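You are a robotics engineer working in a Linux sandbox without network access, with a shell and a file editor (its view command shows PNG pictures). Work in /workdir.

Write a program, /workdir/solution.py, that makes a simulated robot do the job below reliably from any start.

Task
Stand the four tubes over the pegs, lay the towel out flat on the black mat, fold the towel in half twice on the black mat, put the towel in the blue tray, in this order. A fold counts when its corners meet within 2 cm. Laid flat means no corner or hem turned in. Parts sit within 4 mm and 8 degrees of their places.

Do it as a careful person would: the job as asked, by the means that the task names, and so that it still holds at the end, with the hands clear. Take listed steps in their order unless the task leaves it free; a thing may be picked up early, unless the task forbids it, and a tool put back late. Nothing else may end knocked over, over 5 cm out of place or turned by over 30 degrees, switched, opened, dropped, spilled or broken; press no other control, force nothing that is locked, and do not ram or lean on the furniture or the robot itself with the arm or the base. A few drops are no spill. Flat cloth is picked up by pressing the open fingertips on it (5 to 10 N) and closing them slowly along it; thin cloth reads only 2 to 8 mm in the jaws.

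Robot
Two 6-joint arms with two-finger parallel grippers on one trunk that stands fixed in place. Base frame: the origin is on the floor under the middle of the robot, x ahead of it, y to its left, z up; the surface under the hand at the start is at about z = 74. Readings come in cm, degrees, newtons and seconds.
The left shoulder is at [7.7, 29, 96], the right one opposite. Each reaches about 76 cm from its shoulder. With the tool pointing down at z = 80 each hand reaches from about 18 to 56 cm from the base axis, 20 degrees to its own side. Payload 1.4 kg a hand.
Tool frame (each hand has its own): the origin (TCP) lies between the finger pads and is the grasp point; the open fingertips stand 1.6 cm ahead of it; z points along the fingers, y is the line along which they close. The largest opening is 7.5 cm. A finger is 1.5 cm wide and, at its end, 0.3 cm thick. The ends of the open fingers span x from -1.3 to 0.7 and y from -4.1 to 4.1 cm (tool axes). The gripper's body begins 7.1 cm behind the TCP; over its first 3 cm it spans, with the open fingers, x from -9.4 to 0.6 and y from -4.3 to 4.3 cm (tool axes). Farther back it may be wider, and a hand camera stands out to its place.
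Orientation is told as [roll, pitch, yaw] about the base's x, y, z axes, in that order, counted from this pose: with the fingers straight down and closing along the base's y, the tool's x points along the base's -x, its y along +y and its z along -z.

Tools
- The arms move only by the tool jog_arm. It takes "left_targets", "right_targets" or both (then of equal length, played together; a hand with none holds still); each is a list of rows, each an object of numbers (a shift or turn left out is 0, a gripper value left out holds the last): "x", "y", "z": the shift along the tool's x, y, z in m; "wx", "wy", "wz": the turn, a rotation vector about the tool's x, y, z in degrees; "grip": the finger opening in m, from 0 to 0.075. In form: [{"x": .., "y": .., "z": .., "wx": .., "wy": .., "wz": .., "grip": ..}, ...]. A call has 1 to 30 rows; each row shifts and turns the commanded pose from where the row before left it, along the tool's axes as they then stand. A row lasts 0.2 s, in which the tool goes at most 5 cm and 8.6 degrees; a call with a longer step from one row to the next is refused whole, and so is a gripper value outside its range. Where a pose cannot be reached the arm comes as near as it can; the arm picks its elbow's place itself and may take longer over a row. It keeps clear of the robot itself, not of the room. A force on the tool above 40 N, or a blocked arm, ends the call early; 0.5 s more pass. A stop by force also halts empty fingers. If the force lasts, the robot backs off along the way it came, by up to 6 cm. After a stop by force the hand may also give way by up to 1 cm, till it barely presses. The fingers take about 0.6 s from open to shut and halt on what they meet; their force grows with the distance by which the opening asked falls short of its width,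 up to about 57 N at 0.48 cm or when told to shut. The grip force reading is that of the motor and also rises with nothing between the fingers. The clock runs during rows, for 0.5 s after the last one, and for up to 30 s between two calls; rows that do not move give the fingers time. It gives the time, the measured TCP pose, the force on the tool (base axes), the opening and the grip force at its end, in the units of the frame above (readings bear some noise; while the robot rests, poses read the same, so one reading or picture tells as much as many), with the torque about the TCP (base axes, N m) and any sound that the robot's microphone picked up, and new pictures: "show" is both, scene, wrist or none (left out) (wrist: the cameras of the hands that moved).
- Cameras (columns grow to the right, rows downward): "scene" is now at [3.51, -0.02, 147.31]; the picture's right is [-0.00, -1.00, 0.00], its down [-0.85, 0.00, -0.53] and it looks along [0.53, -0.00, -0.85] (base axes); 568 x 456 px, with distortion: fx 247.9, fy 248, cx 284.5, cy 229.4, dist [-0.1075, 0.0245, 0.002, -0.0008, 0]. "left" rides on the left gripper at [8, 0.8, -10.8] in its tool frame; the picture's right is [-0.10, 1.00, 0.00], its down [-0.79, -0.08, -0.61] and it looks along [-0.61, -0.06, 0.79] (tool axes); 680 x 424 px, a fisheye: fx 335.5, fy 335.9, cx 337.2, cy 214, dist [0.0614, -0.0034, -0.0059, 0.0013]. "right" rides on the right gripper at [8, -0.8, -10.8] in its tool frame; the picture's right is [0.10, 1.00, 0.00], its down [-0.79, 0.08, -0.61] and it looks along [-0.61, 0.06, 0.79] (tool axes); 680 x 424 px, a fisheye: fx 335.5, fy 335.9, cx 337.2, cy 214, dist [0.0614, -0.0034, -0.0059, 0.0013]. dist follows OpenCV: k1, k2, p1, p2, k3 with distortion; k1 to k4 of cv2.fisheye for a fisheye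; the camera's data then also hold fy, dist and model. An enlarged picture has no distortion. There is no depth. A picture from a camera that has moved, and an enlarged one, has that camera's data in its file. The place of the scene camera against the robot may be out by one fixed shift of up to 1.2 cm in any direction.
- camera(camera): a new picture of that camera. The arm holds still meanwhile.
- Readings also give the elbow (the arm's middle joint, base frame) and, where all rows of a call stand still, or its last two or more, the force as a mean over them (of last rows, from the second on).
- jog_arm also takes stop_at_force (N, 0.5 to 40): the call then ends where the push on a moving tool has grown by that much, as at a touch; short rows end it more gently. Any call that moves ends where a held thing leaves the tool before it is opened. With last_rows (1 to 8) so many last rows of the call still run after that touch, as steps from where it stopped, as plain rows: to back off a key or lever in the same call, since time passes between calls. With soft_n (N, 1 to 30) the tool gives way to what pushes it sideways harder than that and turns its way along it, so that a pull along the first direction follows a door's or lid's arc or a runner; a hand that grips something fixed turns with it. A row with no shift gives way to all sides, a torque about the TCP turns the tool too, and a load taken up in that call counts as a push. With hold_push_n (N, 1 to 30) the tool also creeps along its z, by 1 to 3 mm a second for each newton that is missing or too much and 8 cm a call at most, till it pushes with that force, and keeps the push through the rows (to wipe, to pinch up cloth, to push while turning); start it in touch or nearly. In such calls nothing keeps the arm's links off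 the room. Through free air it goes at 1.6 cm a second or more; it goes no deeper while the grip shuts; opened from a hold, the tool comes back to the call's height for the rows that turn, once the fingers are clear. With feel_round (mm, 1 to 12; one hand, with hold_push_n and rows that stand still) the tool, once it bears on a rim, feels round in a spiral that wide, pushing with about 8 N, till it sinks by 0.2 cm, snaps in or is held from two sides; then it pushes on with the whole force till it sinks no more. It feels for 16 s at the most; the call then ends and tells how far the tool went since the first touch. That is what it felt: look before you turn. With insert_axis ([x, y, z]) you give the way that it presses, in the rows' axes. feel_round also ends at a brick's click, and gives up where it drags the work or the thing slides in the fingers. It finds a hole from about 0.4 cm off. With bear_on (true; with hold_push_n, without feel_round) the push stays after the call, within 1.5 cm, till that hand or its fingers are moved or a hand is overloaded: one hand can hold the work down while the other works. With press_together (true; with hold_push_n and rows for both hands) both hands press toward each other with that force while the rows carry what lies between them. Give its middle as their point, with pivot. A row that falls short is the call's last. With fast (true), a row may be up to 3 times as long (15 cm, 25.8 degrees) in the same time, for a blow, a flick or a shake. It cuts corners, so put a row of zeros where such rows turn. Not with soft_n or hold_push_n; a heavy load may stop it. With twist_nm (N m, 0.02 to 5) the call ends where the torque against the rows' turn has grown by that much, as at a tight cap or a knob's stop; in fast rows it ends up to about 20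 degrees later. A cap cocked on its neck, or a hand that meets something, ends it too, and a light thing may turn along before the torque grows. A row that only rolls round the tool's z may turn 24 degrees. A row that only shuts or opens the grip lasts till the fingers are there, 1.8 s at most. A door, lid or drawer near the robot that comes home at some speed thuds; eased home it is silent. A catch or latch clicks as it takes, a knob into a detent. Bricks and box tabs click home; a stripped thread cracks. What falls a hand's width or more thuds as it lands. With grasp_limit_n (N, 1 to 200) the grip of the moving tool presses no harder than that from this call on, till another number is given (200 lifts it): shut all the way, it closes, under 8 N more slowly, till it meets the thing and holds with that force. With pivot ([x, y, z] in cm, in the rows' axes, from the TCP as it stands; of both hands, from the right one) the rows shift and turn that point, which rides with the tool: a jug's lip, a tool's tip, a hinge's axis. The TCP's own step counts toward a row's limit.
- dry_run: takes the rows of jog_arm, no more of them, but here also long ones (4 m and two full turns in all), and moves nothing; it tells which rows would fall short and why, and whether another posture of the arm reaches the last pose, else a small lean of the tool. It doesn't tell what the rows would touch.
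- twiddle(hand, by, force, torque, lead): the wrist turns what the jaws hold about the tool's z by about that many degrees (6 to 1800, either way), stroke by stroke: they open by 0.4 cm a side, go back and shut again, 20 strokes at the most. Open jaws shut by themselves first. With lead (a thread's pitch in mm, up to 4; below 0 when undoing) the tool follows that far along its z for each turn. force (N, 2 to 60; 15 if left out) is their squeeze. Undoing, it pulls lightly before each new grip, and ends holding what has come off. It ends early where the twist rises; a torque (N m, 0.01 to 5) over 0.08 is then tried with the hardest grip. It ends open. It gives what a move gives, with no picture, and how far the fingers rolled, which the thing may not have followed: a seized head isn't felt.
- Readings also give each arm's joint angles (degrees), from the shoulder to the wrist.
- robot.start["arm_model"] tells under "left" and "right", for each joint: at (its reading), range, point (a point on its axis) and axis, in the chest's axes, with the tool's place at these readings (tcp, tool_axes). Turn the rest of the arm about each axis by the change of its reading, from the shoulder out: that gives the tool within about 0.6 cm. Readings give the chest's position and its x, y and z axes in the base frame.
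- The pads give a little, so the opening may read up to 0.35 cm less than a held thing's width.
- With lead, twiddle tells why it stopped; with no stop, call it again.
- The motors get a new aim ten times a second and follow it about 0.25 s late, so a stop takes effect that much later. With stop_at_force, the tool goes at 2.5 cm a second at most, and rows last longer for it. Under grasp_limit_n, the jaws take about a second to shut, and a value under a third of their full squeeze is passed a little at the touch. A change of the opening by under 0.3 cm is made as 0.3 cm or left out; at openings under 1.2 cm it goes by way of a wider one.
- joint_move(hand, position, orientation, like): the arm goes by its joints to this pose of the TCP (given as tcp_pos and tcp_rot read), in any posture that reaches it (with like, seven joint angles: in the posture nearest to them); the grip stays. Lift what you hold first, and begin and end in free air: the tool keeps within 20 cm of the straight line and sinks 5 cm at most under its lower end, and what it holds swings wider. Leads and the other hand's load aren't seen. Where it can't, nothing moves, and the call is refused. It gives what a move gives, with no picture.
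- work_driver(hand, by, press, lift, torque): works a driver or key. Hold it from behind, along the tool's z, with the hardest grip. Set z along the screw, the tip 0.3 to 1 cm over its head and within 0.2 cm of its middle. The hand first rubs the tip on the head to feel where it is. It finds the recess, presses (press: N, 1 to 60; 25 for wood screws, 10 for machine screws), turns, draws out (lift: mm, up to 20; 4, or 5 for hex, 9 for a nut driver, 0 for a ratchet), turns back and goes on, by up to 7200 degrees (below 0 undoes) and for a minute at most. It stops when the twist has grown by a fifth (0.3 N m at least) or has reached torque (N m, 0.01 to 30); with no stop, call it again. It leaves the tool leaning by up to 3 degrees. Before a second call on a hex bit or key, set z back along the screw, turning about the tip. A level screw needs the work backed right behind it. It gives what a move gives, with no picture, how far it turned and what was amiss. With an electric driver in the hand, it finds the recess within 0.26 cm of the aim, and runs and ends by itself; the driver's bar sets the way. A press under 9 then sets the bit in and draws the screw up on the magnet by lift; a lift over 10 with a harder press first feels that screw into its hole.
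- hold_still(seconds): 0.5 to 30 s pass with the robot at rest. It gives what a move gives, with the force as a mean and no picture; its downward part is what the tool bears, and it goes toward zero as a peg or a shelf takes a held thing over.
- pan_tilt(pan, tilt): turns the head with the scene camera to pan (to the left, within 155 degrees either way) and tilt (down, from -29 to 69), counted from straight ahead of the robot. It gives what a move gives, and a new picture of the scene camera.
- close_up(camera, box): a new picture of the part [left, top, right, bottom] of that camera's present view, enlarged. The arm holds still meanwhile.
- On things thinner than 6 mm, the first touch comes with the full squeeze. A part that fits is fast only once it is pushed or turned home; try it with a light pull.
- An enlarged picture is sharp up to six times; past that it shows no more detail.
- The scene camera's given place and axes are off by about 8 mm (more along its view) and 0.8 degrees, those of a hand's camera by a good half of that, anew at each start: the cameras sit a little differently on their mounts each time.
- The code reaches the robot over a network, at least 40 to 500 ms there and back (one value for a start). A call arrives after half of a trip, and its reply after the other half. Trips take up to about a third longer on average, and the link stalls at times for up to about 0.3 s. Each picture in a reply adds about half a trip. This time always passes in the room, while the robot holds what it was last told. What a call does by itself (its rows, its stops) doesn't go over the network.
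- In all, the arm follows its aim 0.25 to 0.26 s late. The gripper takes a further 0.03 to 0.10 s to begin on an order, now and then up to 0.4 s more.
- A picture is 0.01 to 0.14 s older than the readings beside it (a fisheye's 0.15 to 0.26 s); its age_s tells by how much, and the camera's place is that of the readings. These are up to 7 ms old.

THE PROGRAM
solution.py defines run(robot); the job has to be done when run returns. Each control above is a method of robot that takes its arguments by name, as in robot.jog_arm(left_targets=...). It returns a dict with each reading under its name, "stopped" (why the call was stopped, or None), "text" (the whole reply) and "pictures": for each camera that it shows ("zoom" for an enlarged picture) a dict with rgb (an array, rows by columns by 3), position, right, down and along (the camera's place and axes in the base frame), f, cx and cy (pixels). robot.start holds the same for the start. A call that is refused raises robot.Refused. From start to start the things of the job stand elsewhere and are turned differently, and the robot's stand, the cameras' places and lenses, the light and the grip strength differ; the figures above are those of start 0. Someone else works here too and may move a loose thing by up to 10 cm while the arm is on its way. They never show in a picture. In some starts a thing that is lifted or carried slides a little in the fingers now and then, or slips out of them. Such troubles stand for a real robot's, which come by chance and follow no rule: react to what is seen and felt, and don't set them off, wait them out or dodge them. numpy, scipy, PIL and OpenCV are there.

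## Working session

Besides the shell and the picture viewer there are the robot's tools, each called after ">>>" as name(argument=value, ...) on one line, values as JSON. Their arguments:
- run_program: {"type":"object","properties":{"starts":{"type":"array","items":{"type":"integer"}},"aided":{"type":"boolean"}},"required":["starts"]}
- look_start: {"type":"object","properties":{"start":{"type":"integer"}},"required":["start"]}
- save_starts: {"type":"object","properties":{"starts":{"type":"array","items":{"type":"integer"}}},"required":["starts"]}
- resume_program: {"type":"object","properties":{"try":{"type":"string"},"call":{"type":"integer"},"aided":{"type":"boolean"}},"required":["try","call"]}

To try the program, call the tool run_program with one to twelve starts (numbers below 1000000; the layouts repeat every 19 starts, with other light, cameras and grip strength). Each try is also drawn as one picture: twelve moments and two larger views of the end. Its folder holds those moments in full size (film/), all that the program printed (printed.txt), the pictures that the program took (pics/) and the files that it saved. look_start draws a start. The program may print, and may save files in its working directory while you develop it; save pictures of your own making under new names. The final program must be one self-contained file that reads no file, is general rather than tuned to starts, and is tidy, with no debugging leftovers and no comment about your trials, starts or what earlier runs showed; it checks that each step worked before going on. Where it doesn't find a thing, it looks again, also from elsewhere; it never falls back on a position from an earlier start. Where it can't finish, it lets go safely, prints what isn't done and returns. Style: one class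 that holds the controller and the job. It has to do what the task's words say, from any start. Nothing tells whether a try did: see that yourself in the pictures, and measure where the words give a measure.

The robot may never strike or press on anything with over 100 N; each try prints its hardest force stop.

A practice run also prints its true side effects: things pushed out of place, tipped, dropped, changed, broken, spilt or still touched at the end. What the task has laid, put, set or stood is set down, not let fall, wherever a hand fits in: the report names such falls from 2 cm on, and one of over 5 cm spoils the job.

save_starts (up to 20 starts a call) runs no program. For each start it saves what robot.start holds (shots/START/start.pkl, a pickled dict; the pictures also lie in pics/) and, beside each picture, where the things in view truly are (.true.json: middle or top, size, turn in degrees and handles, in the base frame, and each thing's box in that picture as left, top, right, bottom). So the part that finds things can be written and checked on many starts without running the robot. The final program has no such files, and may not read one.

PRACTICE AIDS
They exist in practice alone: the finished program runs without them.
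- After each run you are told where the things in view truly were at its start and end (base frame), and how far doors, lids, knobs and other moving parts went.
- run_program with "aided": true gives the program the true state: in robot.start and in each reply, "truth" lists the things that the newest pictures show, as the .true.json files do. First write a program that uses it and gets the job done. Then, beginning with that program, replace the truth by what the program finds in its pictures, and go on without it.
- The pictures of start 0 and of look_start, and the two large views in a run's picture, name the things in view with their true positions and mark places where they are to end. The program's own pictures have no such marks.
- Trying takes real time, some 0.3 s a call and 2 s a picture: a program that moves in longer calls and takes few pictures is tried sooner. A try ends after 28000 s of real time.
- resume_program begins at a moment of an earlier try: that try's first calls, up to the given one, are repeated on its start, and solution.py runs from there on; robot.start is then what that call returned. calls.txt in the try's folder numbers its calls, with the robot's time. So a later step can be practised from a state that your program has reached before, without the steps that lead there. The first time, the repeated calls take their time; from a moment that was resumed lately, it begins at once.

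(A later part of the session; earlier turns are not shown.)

View /workdir/pics/m.png

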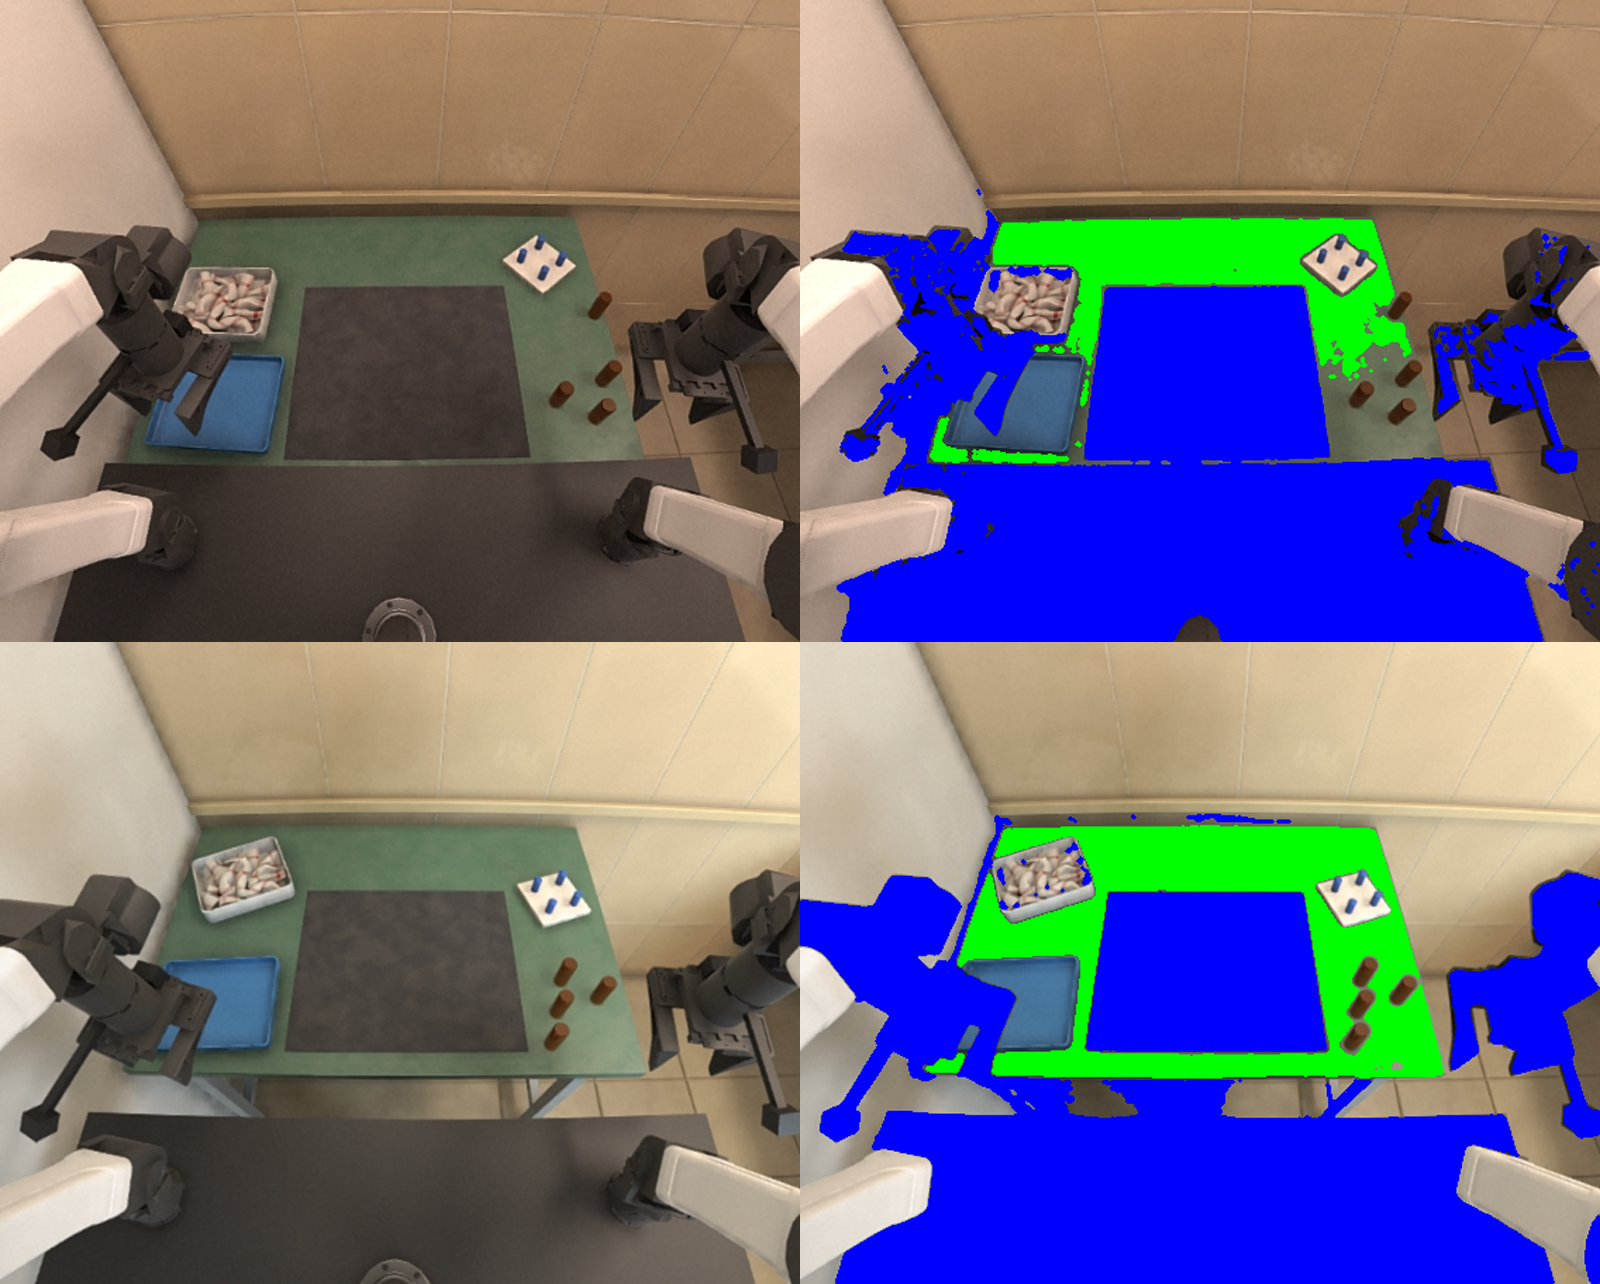

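```bash
cd /workdir; wc -l src/*.py dev/mixin.py dev/e16.py; cat src/a_head.py src/b_geom.py src/c_motion.py
```

```text
   60 src/a_head.py
  146 src/b_geom.py
  121 src/c_motion.py
  197 src/d_cam.py
   17 src/e_cloth_see.py
  192 dev/mixin.py
   46 dev/e16.py
  779 total
"""Stand four tubes over the pegs, spread the towel, fold it twice and put it in the tray.

Lengths are in cm and angles in degrees.  A pose is (position, 3 x 3 axes) of a hand's TCP.
"""
import itertools

import cv2
import numpy as np
from scipy import ndimage
from scipy.optimize import least_squares
from scipy.spatial.transform import Rotation

HANDS = ("left", "right")
UP = np.array([0.0, 0.0, 1.0])
FINGERS_DOWN = np.diag([-1.0, 1.0, -1.0])

# The arm, with the joints in the order: yaw, shoulder, elbow, wrist pitch, wrist side, roll.
ARM_BASE = {"left": np.array([6.0, 30.0, 96.0]), "right": np.array([6.0, -30.0, 96.0])}
SHOULDER, UPPER_ARM, FOREARM, WRIST, HAND = 2.0, 26.4, (24.5, 6.0), 7.4, (4.4, 16.63)
JOINT_LOW = np.array([-140.0, -75.0, 15.0, -88.0, -88.0, -118.0])
JOINT_HIGH = np.array([140.0, 118.0, 175.0, 88.0, 88.0, 118.0])
FRICTION = np.array([0.35, 1.3, 0.9, 0.75, 0.9, 0.8])  # how far a moving joint trails its aim
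SAG = np.array([0.0, 0.2, 0.0, 0.1, 0.0, 0.0])
LAG = np.array([0.0, 0.0, 0.0, 0.7, 0.5, 0.5])  # in rows: the wrist follows later than the arm
STIFFNESS = np.array([80.0, 80.0, 80.0, 10.0, 10.0, 10.0])  # N m / rad
FINGERTIP = np.array([0.0, 0.0, 1.6])
# Balls (place in the tool's axes, radius) that hold a hand, and the rounded edge (x, z, radius) of the robot's plate.
HAND_PARTS = np.array([[0, 0, 0, 3.5], [-4.4, 0, -9, 7.7], [8, 0, -10.8, 3.5], [-4.4, 0, -17, 6.5]])
PLATE_EDGE = (14.1, 82.3, 3.5)
HAND_LOW = np.array([[10, 2.5, -9], [10, -2.5, -9], [-9.4, 4.3, -7.1], [-9.4, -4.3, -7.1]])
# What the hand hides of its own camera's picture, and how unsure the calibrated figures are.
OWN_HAND = np.array([[60, 424], [85, 310], [165, 200], [235, 148], [280, 148], [275, 315],
                     [395, 315], [395, 148], [450, 148], [520, 200], [600, 310], [620, 424]])
ARM_DOUBT = np.r_[2, 2, 2, 3, 3, 3, 0.5, 0.5, 1.2, 1.2, 1.2, 0.3, 0.3, 0.3, 0.3, 0.3, 0.5, 0.4, 0.4, 0.4]
SCENE_DOUBT = np.r_[1.0, 1.0, 1.2, 0.8, 0.8, 0.8]
# Postures over the mat for calibrating: ahead, outward, height; heading inward, lean, tip inward.
CALIBRATION = ((-19, 18, 20, -20, 10, 30), (-7, 12, 11, -20, -30, 10), (-5, 1, 11, -30, -20, 10),
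               (-8, 6, 11, -50, 20, 30), (6, 7, 11, 0, 20, 0), (-16, -2, 20, 30, 10, 0),
               (3, 17, 14, 110, 20, -10), (-17, 16, 14, 70, -20, -10))

TABLE_Z, MAT_Z = 74.0, 74.3
CELL = 0.1  # of plan views


class Unfinished(Exception):
    """A step could not be done."""


class Job:
    """The controller and the job."""

    def __init__(self, robot):
        self.robot = robot
        self.now = dict(robot.start)
        self.arm_error = {hand: np.zeros(len(ARM_DOUBT)) for hand in HANDS}
        self.scene_error = np.zeros(6)
        self.sightings = []
        self.mat = None  # x, y, yaw, half depth, half width
        self.sent, self.goal, self.lead = {}, {}, {}

    # ------------------------------------------------------------------ geometry

    @staticmethod
    def turn(vector):
        """Rotation matrix of a rotation vector."""
        return cv2.Rodrigues(np.radians(np.asarray(vector, float)))[0]

    @staticmethod
    def turn_between(a, b):
        """Rotation vector, in the axes a, that leads from the axes a to the axes b."""
        return Rotation.from_matrix(a.T @ b).as_rotvec(degrees=True)

    @staticmethod
    def unit(v):
        v = np.asarray(v, float)
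        return v / (np.linalg.norm(v, axis=-1, keepdims=True) + 1e-12)

    @staticmethod
    def heading(v):
        return float(np.degrees(np.arctan2(v[1], v[0])))

    @staticmethod
    def level(heading):
        """Level unit vector with this heading."""
        return np.array([np.cos(np.radians(heading)), np.sin(np.radians(heading)), 0.0])

    def axes(self, heading=0.0, lean=0.0, side=0.0):
        """Tool axes: the fingers lean from straight down toward the heading, then to its left."""
        return (self.turn([0, 0, heading]) @ self.turn([0, -lean, 0])
                @ self.turn([side, 0, 0]) @ FINGERS_DOWN)

    def chain(self, hand, q):
        """Nominal pose at the joint angles q, and each joint's point and axis."""
        links = (([0, 0, 0], [0, 0, 1], q[0]), ([SHOULDER, 0, 0], [0, 1, 0], q[1]),
                 ([0, 0, UPPER_ARM], [0, 1, 0], q[2] - 90),
                 ([FOREARM[0], 0, FOREARM[1]], [0, 1, 0], q[3] - 90),
                 ([0, 0, -WRIST], [1, 0, 0], q[4]), ([0, 0, 0], [0, 0, -1], q[5]))
        p, frame, points, spins = ARM_BASE[hand], np.eye(3), [], []
        for offset, axis, angle in links:
            p = p + frame @ offset
            points.append(p)
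            spins.append(frame @ axis)
            frame = frame @ self.turn(np.multiply(axis, angle))
        frame = frame @ FINGERS_DOWN
        return (p + frame @ [HAND[0], 0, HAND[1]], frame), np.array(points), np.array(spins)

    def solve(self, hand, pose):
        """Nominal joint angles for a pose; out of reach the elbow comes out under its limit."""
        p, frame = pose
        w = p - frame @ [HAND[0], 0, HAND[1]] - ARM_BASE[hand]
        yaw = self.heading(w)
        frame = self.turn([0, 0, -yaw]) @ frame
        side, pitch = np.arcsin(np.clip(frame[1, 2], -1, 1)), np.arctan2(frame[0, 2], -frame[2, 2])
        r = np.hypot(w[0], w[1]) - SHOULDER - WRIST * np.sin(pitch)
        h = w[2] + WRIST * np.cos(pitch)
        fore = np.hypot(*FOREARM)
        c = (r * r + h * h - UPPER_ARM ** 2 - fore ** 2) / (2 * UPPER_ARM * fore)
        bend = np.arccos(np.clip(c, -1, 1))
        shoulder = np.arctan2(r, h) - np.arctan2(fore * np.sin(bend), UPPER_ARM + fore * np.cos(bend))
        elbow = bend + np.arctan2(FOREARM[1], FOREARM[0])
        shoulder, elbow, pitch, side = np.degrees([shoulder, elbow, pitch, side])
        roll = self.heading(self.axes(0, pitch, side).T @ frame[:, 0])
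        beyond = 100 * max(c - 1, 0)
        return np.array([yaw, shoulder, elbow - beyond, 180 - pitch - shoulder - elbow, side, roll])

    @staticmethod
    def joint_errors(q, error):
        """True less read joint angles: fixed offsets, and the bending under the arm's weight."""
        upper, fore = np.sin(np.radians(q[1])), np.sin(np.radians(q[1] + q[2] - 14))
        return error[:6] + [0, error[6] * (upper + fore), error[7] * fore, 0, 0, 0]

    def true_pose(self, hand, q, error=None):
        """Where the hand really is when its joints read q."""
        error = self.arm_error[hand] if error is None else error
        p, frame = self.chain(hand, q + self.joint_errors(q, error))[0]
        tilt = self.turn(error[11:14])
        return ARM_BASE[hand] + error[8:11] + tilt @ (p - ARM_BASE[hand]), tilt @ frame

    def joints_for(self, hand, pose):
        """The joint readings at which the hand really has this pose."""
        error = self.arm_error[hand]
        tilt = self.turn(error[11:14]).T
        q = self.solve(hand, (ARM_BASE[hand] + tilt @ (pose[0] - ARM_BASE[hand] - error[8:11]),
                              tilt @ pose[1]))
        return q - self.joint_errors(q, error)

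    def balls(self, hand, q):
        """Balls (x, y, z, radius) that hold the hand and the forearm at the joint angles q."""
        (p, frame), points, _ = self.chain(hand, q)
        forearm = np.linspace(points[3], points[2], 4)
        return np.r_[np.c_[p + HAND_PARTS[:, :3] @ frame.T, HAND_PARTS[:, 3]], np.c_[forearm, np.full(4, 6.0)]]

    def room(self, hand, *poses):
        """How far the arm stays from its limits and from the robot at these poses; below zero: out of reach."""
        q = np.array([self.joints_for(hand, pose) for pose in poses])
        room = min((q - JOINT_LOW).min(), (JOINT_HIGH - q).min())
        for angles in q:
            balls, (shoulder, elbow) = self.balls(hand, angles)[:4], self.chain(hand, angles)[1][1:3]
            x, _, z, radius = balls.T
            plate = np.hypot(np.maximum(x - PLATE_EDGE[0], 0), z - PLATE_EDGE[1]) - PLATE_EDGE[2]
            arm = np.linalg.norm(balls[:, None, :3] - np.linspace(shoulder, elbow, 9), axis=-1).min(1) - 3
            room = min(room, 3 * (np.minimum(plate, arm) - radius).min())
        return room

    @staticmethod
    def at_tip(tip, frame):
        """The pose that puts the fingertips at a point."""
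        return np.asarray(tip, float) - frame @ FINGERTIP, frame

    def tip(self, hand):
        p, frame = self.aim(hand)
        return p + frame @ FINGERTIP

    @staticmethod
    def headroom(pose):
        """Height of the hand's camera and body over the table."""
        return (pose[0] + HAND_LOW @ pose[1].T)[:, 2].min() - TABLE_Z

    def easy(self, hand, tip, frame):
        """The fingertips at a point, with the axes as near to the given ones as the arm manages with ease."""
        bearing = self.bearing(hand, tip)
        frames = [frame] + [self.axes(bearing + turn, lean, side) for turn in range(-75, 76, 15)
                            for lean in range(-20, 81, 10) for side in (-30, -15, 0, 15, 30)]
        poses = [self.at_tip(tip, f) for f in sorted(frames, key=lambda f: -np.trace(f.T @ frame))]
        return next((pose for pose in poses if self.headroom(pose) > 1.5 and self.room(hand, pose) > 6), poses[0])

    def apart(self, poses):
        """The gap between the arms at these poses (hand: pose); a hand without one stays where it is."""
        a, b = (self.balls(hand, self.joints_for(hand, poses[hand]) if hand in poses else self.goal[hand])
                for hand in HANDS)
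        return (np.linalg.norm(a[:, None, :3] - b[:, :3], axis=-1) - a[:, None, 3] - b[:, 3]).min()

    def joints(self, hand):
        q = np.delete(np.array(self.now[hand + "_joint angles"], float), 2) - [0, 0, 0, 0, 90, 0]
        return q * ([-1, 1, 1, 1, 1, -1] if hand == "left" else [1, 1, 1, 1, -1, 1])

    def pose(self, hand):
        return self.true_pose(hand, self.joints(hand))

    def aim(self, hand):
        """The pose that the hand was last sent to."""
        return self.true_pose(hand, self.goal[hand])

    def bearing(self, hand, point):
        return self.heading(point[:2] - ARM_BASE[hand][:2])

    # -------------------------------------------------------------------- motion

    def call(self, tool, **arguments):
        reply = getattr(self.robot, tool)(**arguments)
        self.now.update(reply)
        return reply

    def swing(self, hand, q):
        """Go to joint angles by the robot's own joint move, which also tells what it aims at."""
        p, frame = self.chain(hand, q)[0]
        angles = Rotation.from_matrix(frame @ FINGERS_DOWN).as_euler("xyz", degrees=True)
        try:
            if self.call("joint_move", hand=hand, position=p.tolist(), orientation=angles.tolist())["stopped"]:
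                q = self.joints(hand)
        except self.robot.Refused:
            q = self.joints(hand)
        self.sent[hand], self.goal[hand], self.lead[hand] = q, q, np.zeros(6)

    def send(self, aims, grips=None):
        """Play joint aims (hand: list) and openings (hand: list or number); False if stopped."""
        rows = {hand: [] for hand in aims}
        for i in range(len(next(iter(aims.values())))):
            for parts in itertools.count(1):
                steps = {hand: self.rows_to(hand, aims[hand][i], parts) for hand in aims}
                if all(np.linalg.norm(s[:3]) < 0.0495 and np.linalg.norm(s[3:]) < 8.5
                       for hand in aims for s in steps[hand]):
                    break
            for hand in aims:
                rows[hand] += [dict(zip(("x", "y", "z", "wx", "wy", "wz"), s.tolist())) for s in steps[hand]]
                self.sent[hand] = aims[hand][i]
                if grips and hand in grips:
                    openings = np.atleast_1d(grips[hand])
                    rows[hand][-1]["grip"] = float(openings[min(i, len(openings) - 1)]) / 100
        for i in range(0, len(next(iter(rows.values()))), 30):
            reply = self.call("jog_arm", **{hand + "_targets": rows[hand][i:i + 30] for hand in aims})
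            short = [hand for hand in aims if reply["stopped"] or hand + " hand out of reach" in reply["text"]]
            for hand in short:
                self.swing(hand, self.joints(hand))
            if short:
                return False
        return True

    def rows_to(self, hand, q, parts):
        poses = [self.chain(hand, between)[0] for between in np.linspace(self.sent[hand], q, parts + 1)]
        return [np.r_[a[1].T @ (b[0] - a[0]) / 100, self.turn_between(a[1], b[1])]
                for a, b in zip(poses, poses[1:])]

    def follow(self, paths, grips=None):
        """Follow paths of joint angles, each joint's aim leading it by its friction and its lag."""
        aims = {hand: [] for hand in paths}
        for hand, path in paths.items():
            for q in np.clip([*path, path[-1]], JOINT_LOW + 1, JOINT_HIGH - 1):
                change, self.goal[hand] = q - self.goal[hand], q
                self.lead[hand] = np.clip(self.lead[hand] + 6 * change, -FRICTION, FRICTION)
                ahead = np.clip(LAG * change, -6, 6)
                aims[hand].append(np.clip(q + self.lead[hand] + ahead - SAG, JOINT_LOW, JOINT_HIGH))
        return self.send(aims, grips)

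    def line(self, a, b, count):
        turn = self.turn_between(a[1], b[1])
        return [(a[0] + (b[0] - a[0]) * s, a[1] @ self.turn(turn * s))
                for s in np.arange(1, count + 1) / count]

    def glide(self, ways, step=3.5, grips=None):
        """Move hands together in straight lines through their lists of poses."""
        at = {hand: self.aim(hand) for hand in ways}
        paths = {hand: [] for hand in ways}
        for poses in zip(*ways.values()):
            to = dict(zip(ways, poses))
            count = int(np.ceil(max(max(np.linalg.norm(to[hand][0] - at[hand][0]) / step, 1e-3,
                                        np.linalg.norm(self.turn_between(at[hand][1], to[hand][1])) / 7.5)
                                    for hand in ways)))
            for hand in ways:
                paths[hand] += [self.joints_for(hand, pose) for pose in self.line(at[hand], to[hand], count)]
            at = to
        return self.follow(paths, grips)

    def move(self, hand, *poses, step=3.5, grip=None):
        return self.glide({hand: poses}, step, None if grip is None else {hand: grip})

    def sweep(self, poses, grip=None):
        """Move hands (hand: pose) through free air, evenly in their joints."""
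        to = {hand: self.joints_for(hand, pose) for hand, pose in poses.items()}
        count = max(int(np.abs(to[hand] - self.goal[hand]).max() / 20) + 1 for hand in to)
        paths = {hand: np.linspace(self.goal[hand], to[hand], count + 1)[1:] for hand in to}
        return self.follow(paths, None if grip is None else dict.fromkeys(to, grip))

    def settle(self, *hands, within=0.2, tries=4):
        """Nudge the joints that friction has left short, till the hands are where they were sent."""
        for _ in range(tries):
            aims = {}
            for hand in hands:
                (p, frame), (goal, goal_frame) = self.pose(hand), self.aim(hand)
                if max(np.linalg.norm(p - goal), np.linalg.norm(self.turn_between(frame, goal_frame)) / 6) < within:
                    continue
                short, lead = self.goal[hand] - self.joints(hand), self.lead[hand]
                pushing = short * lead > 0
                nudged = np.where(pushing, np.sign(short) * np.maximum(np.abs(lead + short), 0.8 * FRICTION),
                                  0.8 * FRICTION * np.sign(short))
                self.lead[hand] = np.clip(np.where(np.abs(short) > within / 2, nudged, lead),
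                                          -2.5 * FRICTION, 2.5 * FRICTION)
                aims[hand] = [np.clip(self.goal[hand] + self.lead[hand] - SAG, JOINT_LOW, JOINT_HIGH)]
            if not aims or not self.send(aims):
                return

    def pushing(self, hand, force):
        """The joint aim with which the hand, at its goal, pushes with a force (N) at the fingertips."""
        (p, frame), points, spins = self.chain(hand, self.goal[hand])
        torque = np.cross(spins, p + frame @ FINGERTIP - points) @ force / 100
        return self.goal[hand] + self.lead[hand] - SAG + np.degrees(torque / STIFFNESS)

    def grip(self, openings):
        """Open or shut fingers (hand: opening) while the hands stand."""
        return self.send({hand: [self.sent[hand]] for hand in openings}, openings)

    def parked(self, hand):
        return ARM_BASE[hand] + [13.5, -1 if hand == "left" else -5, 0], self.axes(-15 if hand == "left" else -5)

    def park(self, *hands):
        self.sweep({hand: self.parked(hand) for hand in hands})
```

```bash
cd /workdir; cat src/d_cam.py src/e_cloth_see.py
```

```text
    # ------------------------------------------------------------------- cameras

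    def look(self, camera, box=None):
        """A new picture, whole or of a box, with the camera's calibrated place."""
        if box is None:
            picture = self.call("camera", camera=camera)["pictures"][camera]
        else:
            picture = self.call("close_up", camera=camera, box=[int(v) for v in box])["pictures"]["zoom"]
        told = (np.array(picture["position"]), np.column_stack([picture[k] for k in ("right", "down", "along")]))
        view = dict(picture, camera=camera, told=told, joints=None if camera == "scene" else self.joints(camera))
        view["place"] = self.camera_place(view, self.scene_error if camera == "scene" else self.arm_error[camera])
        return view

    def camera_place(self, view, error):
        p, frame = view["told"]
        if view["camera"] != "scene":
            read, read_frame = self.chain(view["camera"], view["joints"])[0]
            true, true_frame = self.true_pose(view["camera"], view["joints"], error)
            shift = true_frame @ read_frame.T
            p, frame = true + shift @ (p - read), shift @ frame
        return p + frame @ error[-6:-3], frame @ self.turn(error[-3:])

    @staticmethod
    def project(view, points):
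        """Pixels of points."""
        local = (np.asarray(points, float) - view["place"][0]) @ view["place"][1]
        x, y, z = np.moveaxis(local, -1, 0)
        k, model = view.get("dist"), view.get("model")
        if model == "fisheye":
            r = np.hypot(x, y) + 1e-9
            angle = np.arctan2(r, z)
            scale = angle * np.polyval([*k[::-1], 1], angle ** 2) / r
            x, y = x * scale, y * scale
        else:
            x, y = x / np.maximum(z, 1e-3), y / np.maximum(z, 1e-3)
        if model == "radial":
            r2 = x * x + y * y
            scale = np.polyval([k[4], k[1], k[0], 1], r2)
            x, y = (x * scale + 2 * k[2] * x * y + k[3] * (r2 + 2 * x * x),
                    y * scale + k[2] * (r2 + 2 * y * y) + 2 * k[3] * x * y)
        return np.stack([view["cx"] + view["f"] * x, view["cy"] + view.get("fy", view["f"]) * y], -1)

    def rays(self, view, pixels):
        """Directions of pixels, in the camera's own axes."""
        flat = np.asarray(pixels, float).reshape(-1, 1, 2)
        matrix = np.array([[view["f"], 0, view["cx"]], [0, view.get("fy", view["f"]), view["cy"]], [0, 0, 1.0]])
        undo = cv2.fisheye.undistortPoints if view.get("model") == "fisheye" else cv2.undistortPoints
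        xy = undo(flat, matrix, np.array(view.get("dist", np.zeros(5)), float)).reshape(np.shape(pixels))
        return self.unit(np.concatenate([xy, np.ones_like(xy[..., :1])], -1))

    def at_height(self, view, pixels, z):
        """The points at the height z that pixels show."""
        p, frame = view["place"]
        d = self.rays(view, pixels) @ frame.T
        return p + d * ((z - p[2]) / np.minimum(d[..., 2], -1e-3))[..., None]

    def close_look(self, view, points):
        """An enlarged picture, from the camera of a whole view, that takes in the points."""
        height, width = view["rgb"].shape[:2]
        pixels = self.project(view, points)
        middle = (pixels.min(0) + pixels.max(0)) / 2
        half = np.maximum(np.ptp(pixels, axis=0) / 2, 30)
        low, high = np.maximum(middle - half, 0), np.minimum(middle + half, [width, height])
        return self.look(view["camera"], [*low, *high])

    @staticmethod
    def tints(rgb, blur=1.0):
        """Brightness, and the log ratios of green to red and of green to blue."""
        r, g, b = np.moveaxis(cv2.GaussianBlur(rgb.astype(np.float32), (0, 0), blur) + 4, -1, 0)
        return g, np.log(g / r), np.log(g / b)

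    def table_and_grey(self, rgb):
        light, over_red, over_blue = self.tints(rgb)
        green = over_red + over_blue
        table = (green > 0.24) & (over_red > 0.07) & (over_blue > 0.02)
        grey = (np.abs(green) < 0.16) & (np.abs(over_red - over_blue) < 0.3) & (light < 125)
        return ndimage.binary_opening(table), ndimage.binary_opening(grey)

    # --------------------------------------------------------------- calibration

    def mat_corners(self, mat=None, grow=0.0):
        x, y, yaw, depth, width = self.mat if mat is None else mat
        signs = np.array([[1, -1, 0], [1, 1, 0], [-1, 1, 0], [-1, -1, 0]])
        return [x, y, MAT_Z] + (signs * [depth + grow, width + grow, 0]) @ self.turn([0, 0, yaw]).T

    def find_mat(self, view):
        """The mat is the largest dark patch that the table's green surrounds."""
        table, grey = self.table_and_grey(view["rgb"])
        outline = np.zeros(table.shape, np.uint8)
        cv2.fillConvexPoly(outline, cv2.convexHull(np.argwhere(self.largest(table))[:, ::-1].copy()), 1)
        patch = self.largest(ndimage.binary_opening(grey & (outline > 0), iterations=4))
        if patch.sum() < 2000:
            return None
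        points = self.at_height(view, np.argwhere(patch)[:, ::-1], MAT_Z)[:, :2].astype(np.float32)
        (x, y), size, yaw = cv2.minAreaRect(points)
        quarters = int(round(yaw / 90))
        return np.array([x, y, yaw - 90 * quarters, *np.roll(size, quarters) / 2])

    @staticmethod
    def largest(mask):
        labels, count = ndimage.label(mask)
        return labels == 1 + np.argmax(np.bincount(labels.ravel())[1:]) if count else mask

    def mat_edges(self, view):
        """Rays to the mat's edges in a picture, as a list of (edge's number, rays)."""
        table, grey = self.table_and_grey(view["rgb"])
        green = self.tints(view["rgb"])[0]
        slope = np.stack([cv2.Sobel(green, cv2.CV_32F, 1, 0), cv2.Sobel(green, cv2.CV_32F, 0, 1)], -1) / 8
        steep = np.linalg.norm(slope, axis=-1)
        usable = np.pad(np.ones(np.subtract(steep.shape, 14), np.uint8), 7)
        if view.get("model") == "fisheye":
            cv2.fillPoly(usable, [OWN_HAND], 0)
        rows, columns = np.nonzero(usable & (steep > 2))
        across = np.round(5 * self.unit(slope[rows, columns])).astype(int)
        between = table[rows + across[:, 1], columns + across[:, 0]] & grey[rows - across[:, 1], columns - across[:, 0]]
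        rows, columns = rows[between], columns[between]
        if len(rows) < 50:
            return []
        pixels, out, here = np.c_[columns, rows], self.unit(slope[rows, columns]), steep[rows, columns]
        before, after = (ndimage.map_coordinates(steep, (pixels + s * out).T[::-1], order=1) for s in (-1, 1))
        crest = (here > before) & (here >= after)
        pixels = (pixels + out * (0.5 * (before - after) / (before - 2 * here + after - 1e-6))[:, None])[crest]
        rays, outer = self.rays(view, pixels), self.rays(view, pixels + out[crest])
        corners = (self.mat_corners() - view["place"][0]) @ view["place"][1]
        inward = self.unit(np.cross(np.roll(corners, -1, 0), corners))
        within = (rays @ inward.T > -0.17).all(1)
        found, dice = [], np.random.default_rng(0)
        for edge, normal in enumerate(inward):
            mine = rays[within & (np.abs(rays @ normal) < 0.17) & (self.unit(outer - rays) @ normal < -0.85)]
            if len(mine) < 40:
                continue
            planes = self.unit(np.cross(*mine[dice.integers(len(mine), size=(2, 150))]))
            hits = (np.abs(planes @ mine.T) * view["f"] < 0.7) & (np.abs(planes @ normal) > 0.98)[:, None]
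            mine = mine[hits[hits.sum(1).argmax()]]
            if len(mine) >= 40:
                _, along, plane = np.linalg.svd(mine, full_matrices=False)[2]
                ends = mine[np.argsort(mine @ along)[[len(mine) // 8, -len(mine) // 8]]]
                found.append((edge, ends - np.outer(ends @ plane, plane)))
        return found

    def sight_mat(self, view):
        edges = self.mat_edges(view)
        self.sightings.append(({k: view[k] for k in ("camera", "told", "joints")}, edges))
        return len(edges)

    def adjust(self):
        """Fit the mat and the errors of arms and cameras to all sightings of the mat's edges."""
        size = len(ARM_DOUBT)
        doubt = np.r_[ARM_DOUBT, ARM_DOUBT, SCENE_DOUBT]

        def split(x):
            return {"left": x[:size], "right": x[size:2 * size], "scene": x[2 * size:-5]}, x[-5:]

        def misses(x):
            errors, mat = split(x)
            corners, out = self.mat_corners(mat), []
            for view, edges in self.sightings:
                p, frame = self.camera_place(view, errors[view["camera"]])
                sides = np.roll(corners, -1, 0) - corners
                facing = np.cross(sides, p - corners)[:, 2:] < 0  # there the mat's foot is seen
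                normals = self.unit(np.cross(corners - facing * UP * (MAT_Z - TABLE_Z) - p, sides)) @ frame
                noise = 0.0005 if view["camera"] == "scene" else 0.004
                out += [rays @ normals[edge] / noise for edge, rays in edges]
            out = np.concatenate(out)
            return np.r_[out / (1 + (out / 3) ** 2) ** 0.25, x[:-5] / doubt, (mat - self.mat) / 5]

        start = np.r_[self.arm_error["left"], self.arm_error["right"], self.scene_error, self.mat]
        errors, self.mat = split(least_squares(misses, start, method="lm", ftol=1e-4).x)
        self.scene_error = errors.pop("scene")
        self.arm_error = errors

    def calibrate(self):
        """Show the mat to every camera from several postures and fit the robot's errors to it."""
        for hand in HANDS:
            self.swing(hand, self.joints_for(hand, self.parked(hand)))
        for pan in (0, 10, -10):
            self.call("pan_tilt", pan=pan, tilt=58)
            self.call("hold_still", seconds=0.5)
            self.overview = self.look("scene")
            self.mat = self.find_mat(self.overview)
            if self.mat is not None:
                break
        else:
            raise Unfinished("the mat was not found")
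        self.sight_mat(self.close_look(self.overview, self.mat_corners(grow=3)))
        for hand, side in zip(HANDS, (1, -1)):
            for dx, dy, z, heading, lean, tip in CALIBRATION:
                p = np.array([self.mat[0] + dx, self.mat[1] + side * dy, TABLE_Z + z])
                pose = p, self.axes(-side * heading, lean, -side * tip)
                if self.room(hand, pose) > 2:
                    self.sweep({hand: pose}, grip=7.5)
                    self.call("hold_still", seconds=0.5)
                    self.sight_mat(self.look(hand))
            self.park(hand)
        self.adjust()
        self.overview["place"] = self.camera_place(self.overview, self.scene_error)


    # ------------------------------------------------------------ seeing the towel

    def plan_view(self, view, middle, half, z=MAT_Z):
        """A picture laid onto the level z as seen from above: rows along x, columns along y."""
        x, y = (middle[i] + np.arange(-half[i], half[i], CELL) for i in (0, 1))
        grid = np.stack([*np.meshgrid(x, y, indexing="ij"), np.full((len(x), len(y)), z)], -1)
        rgb = cv2.remap(view["rgb"], self.project(view, grid).astype(np.float32), None, cv2.INTER_CUBIC)
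        return rgb, grid

    def cloth(self, rgb):
        """Where a picture shows the towel's white or red, and how red it is."""
        light, over_red, over_blue = self.tints(rgb, 0.8)
        mat = np.median(light[light < np.percentile(light, 40)])
        pale = (light > 1.6 * mat + 10) & (over_red + over_blue < 0.35) & (over_blue > -0.2) & (over_red < 0.12)
        red = (over_red < -0.22) & (over_blue < 0.25) & (light * np.exp(-over_red) > 1.2 * mat)
        return ndimage.binary_opening(pale | red, iterations=2), -over_red
```

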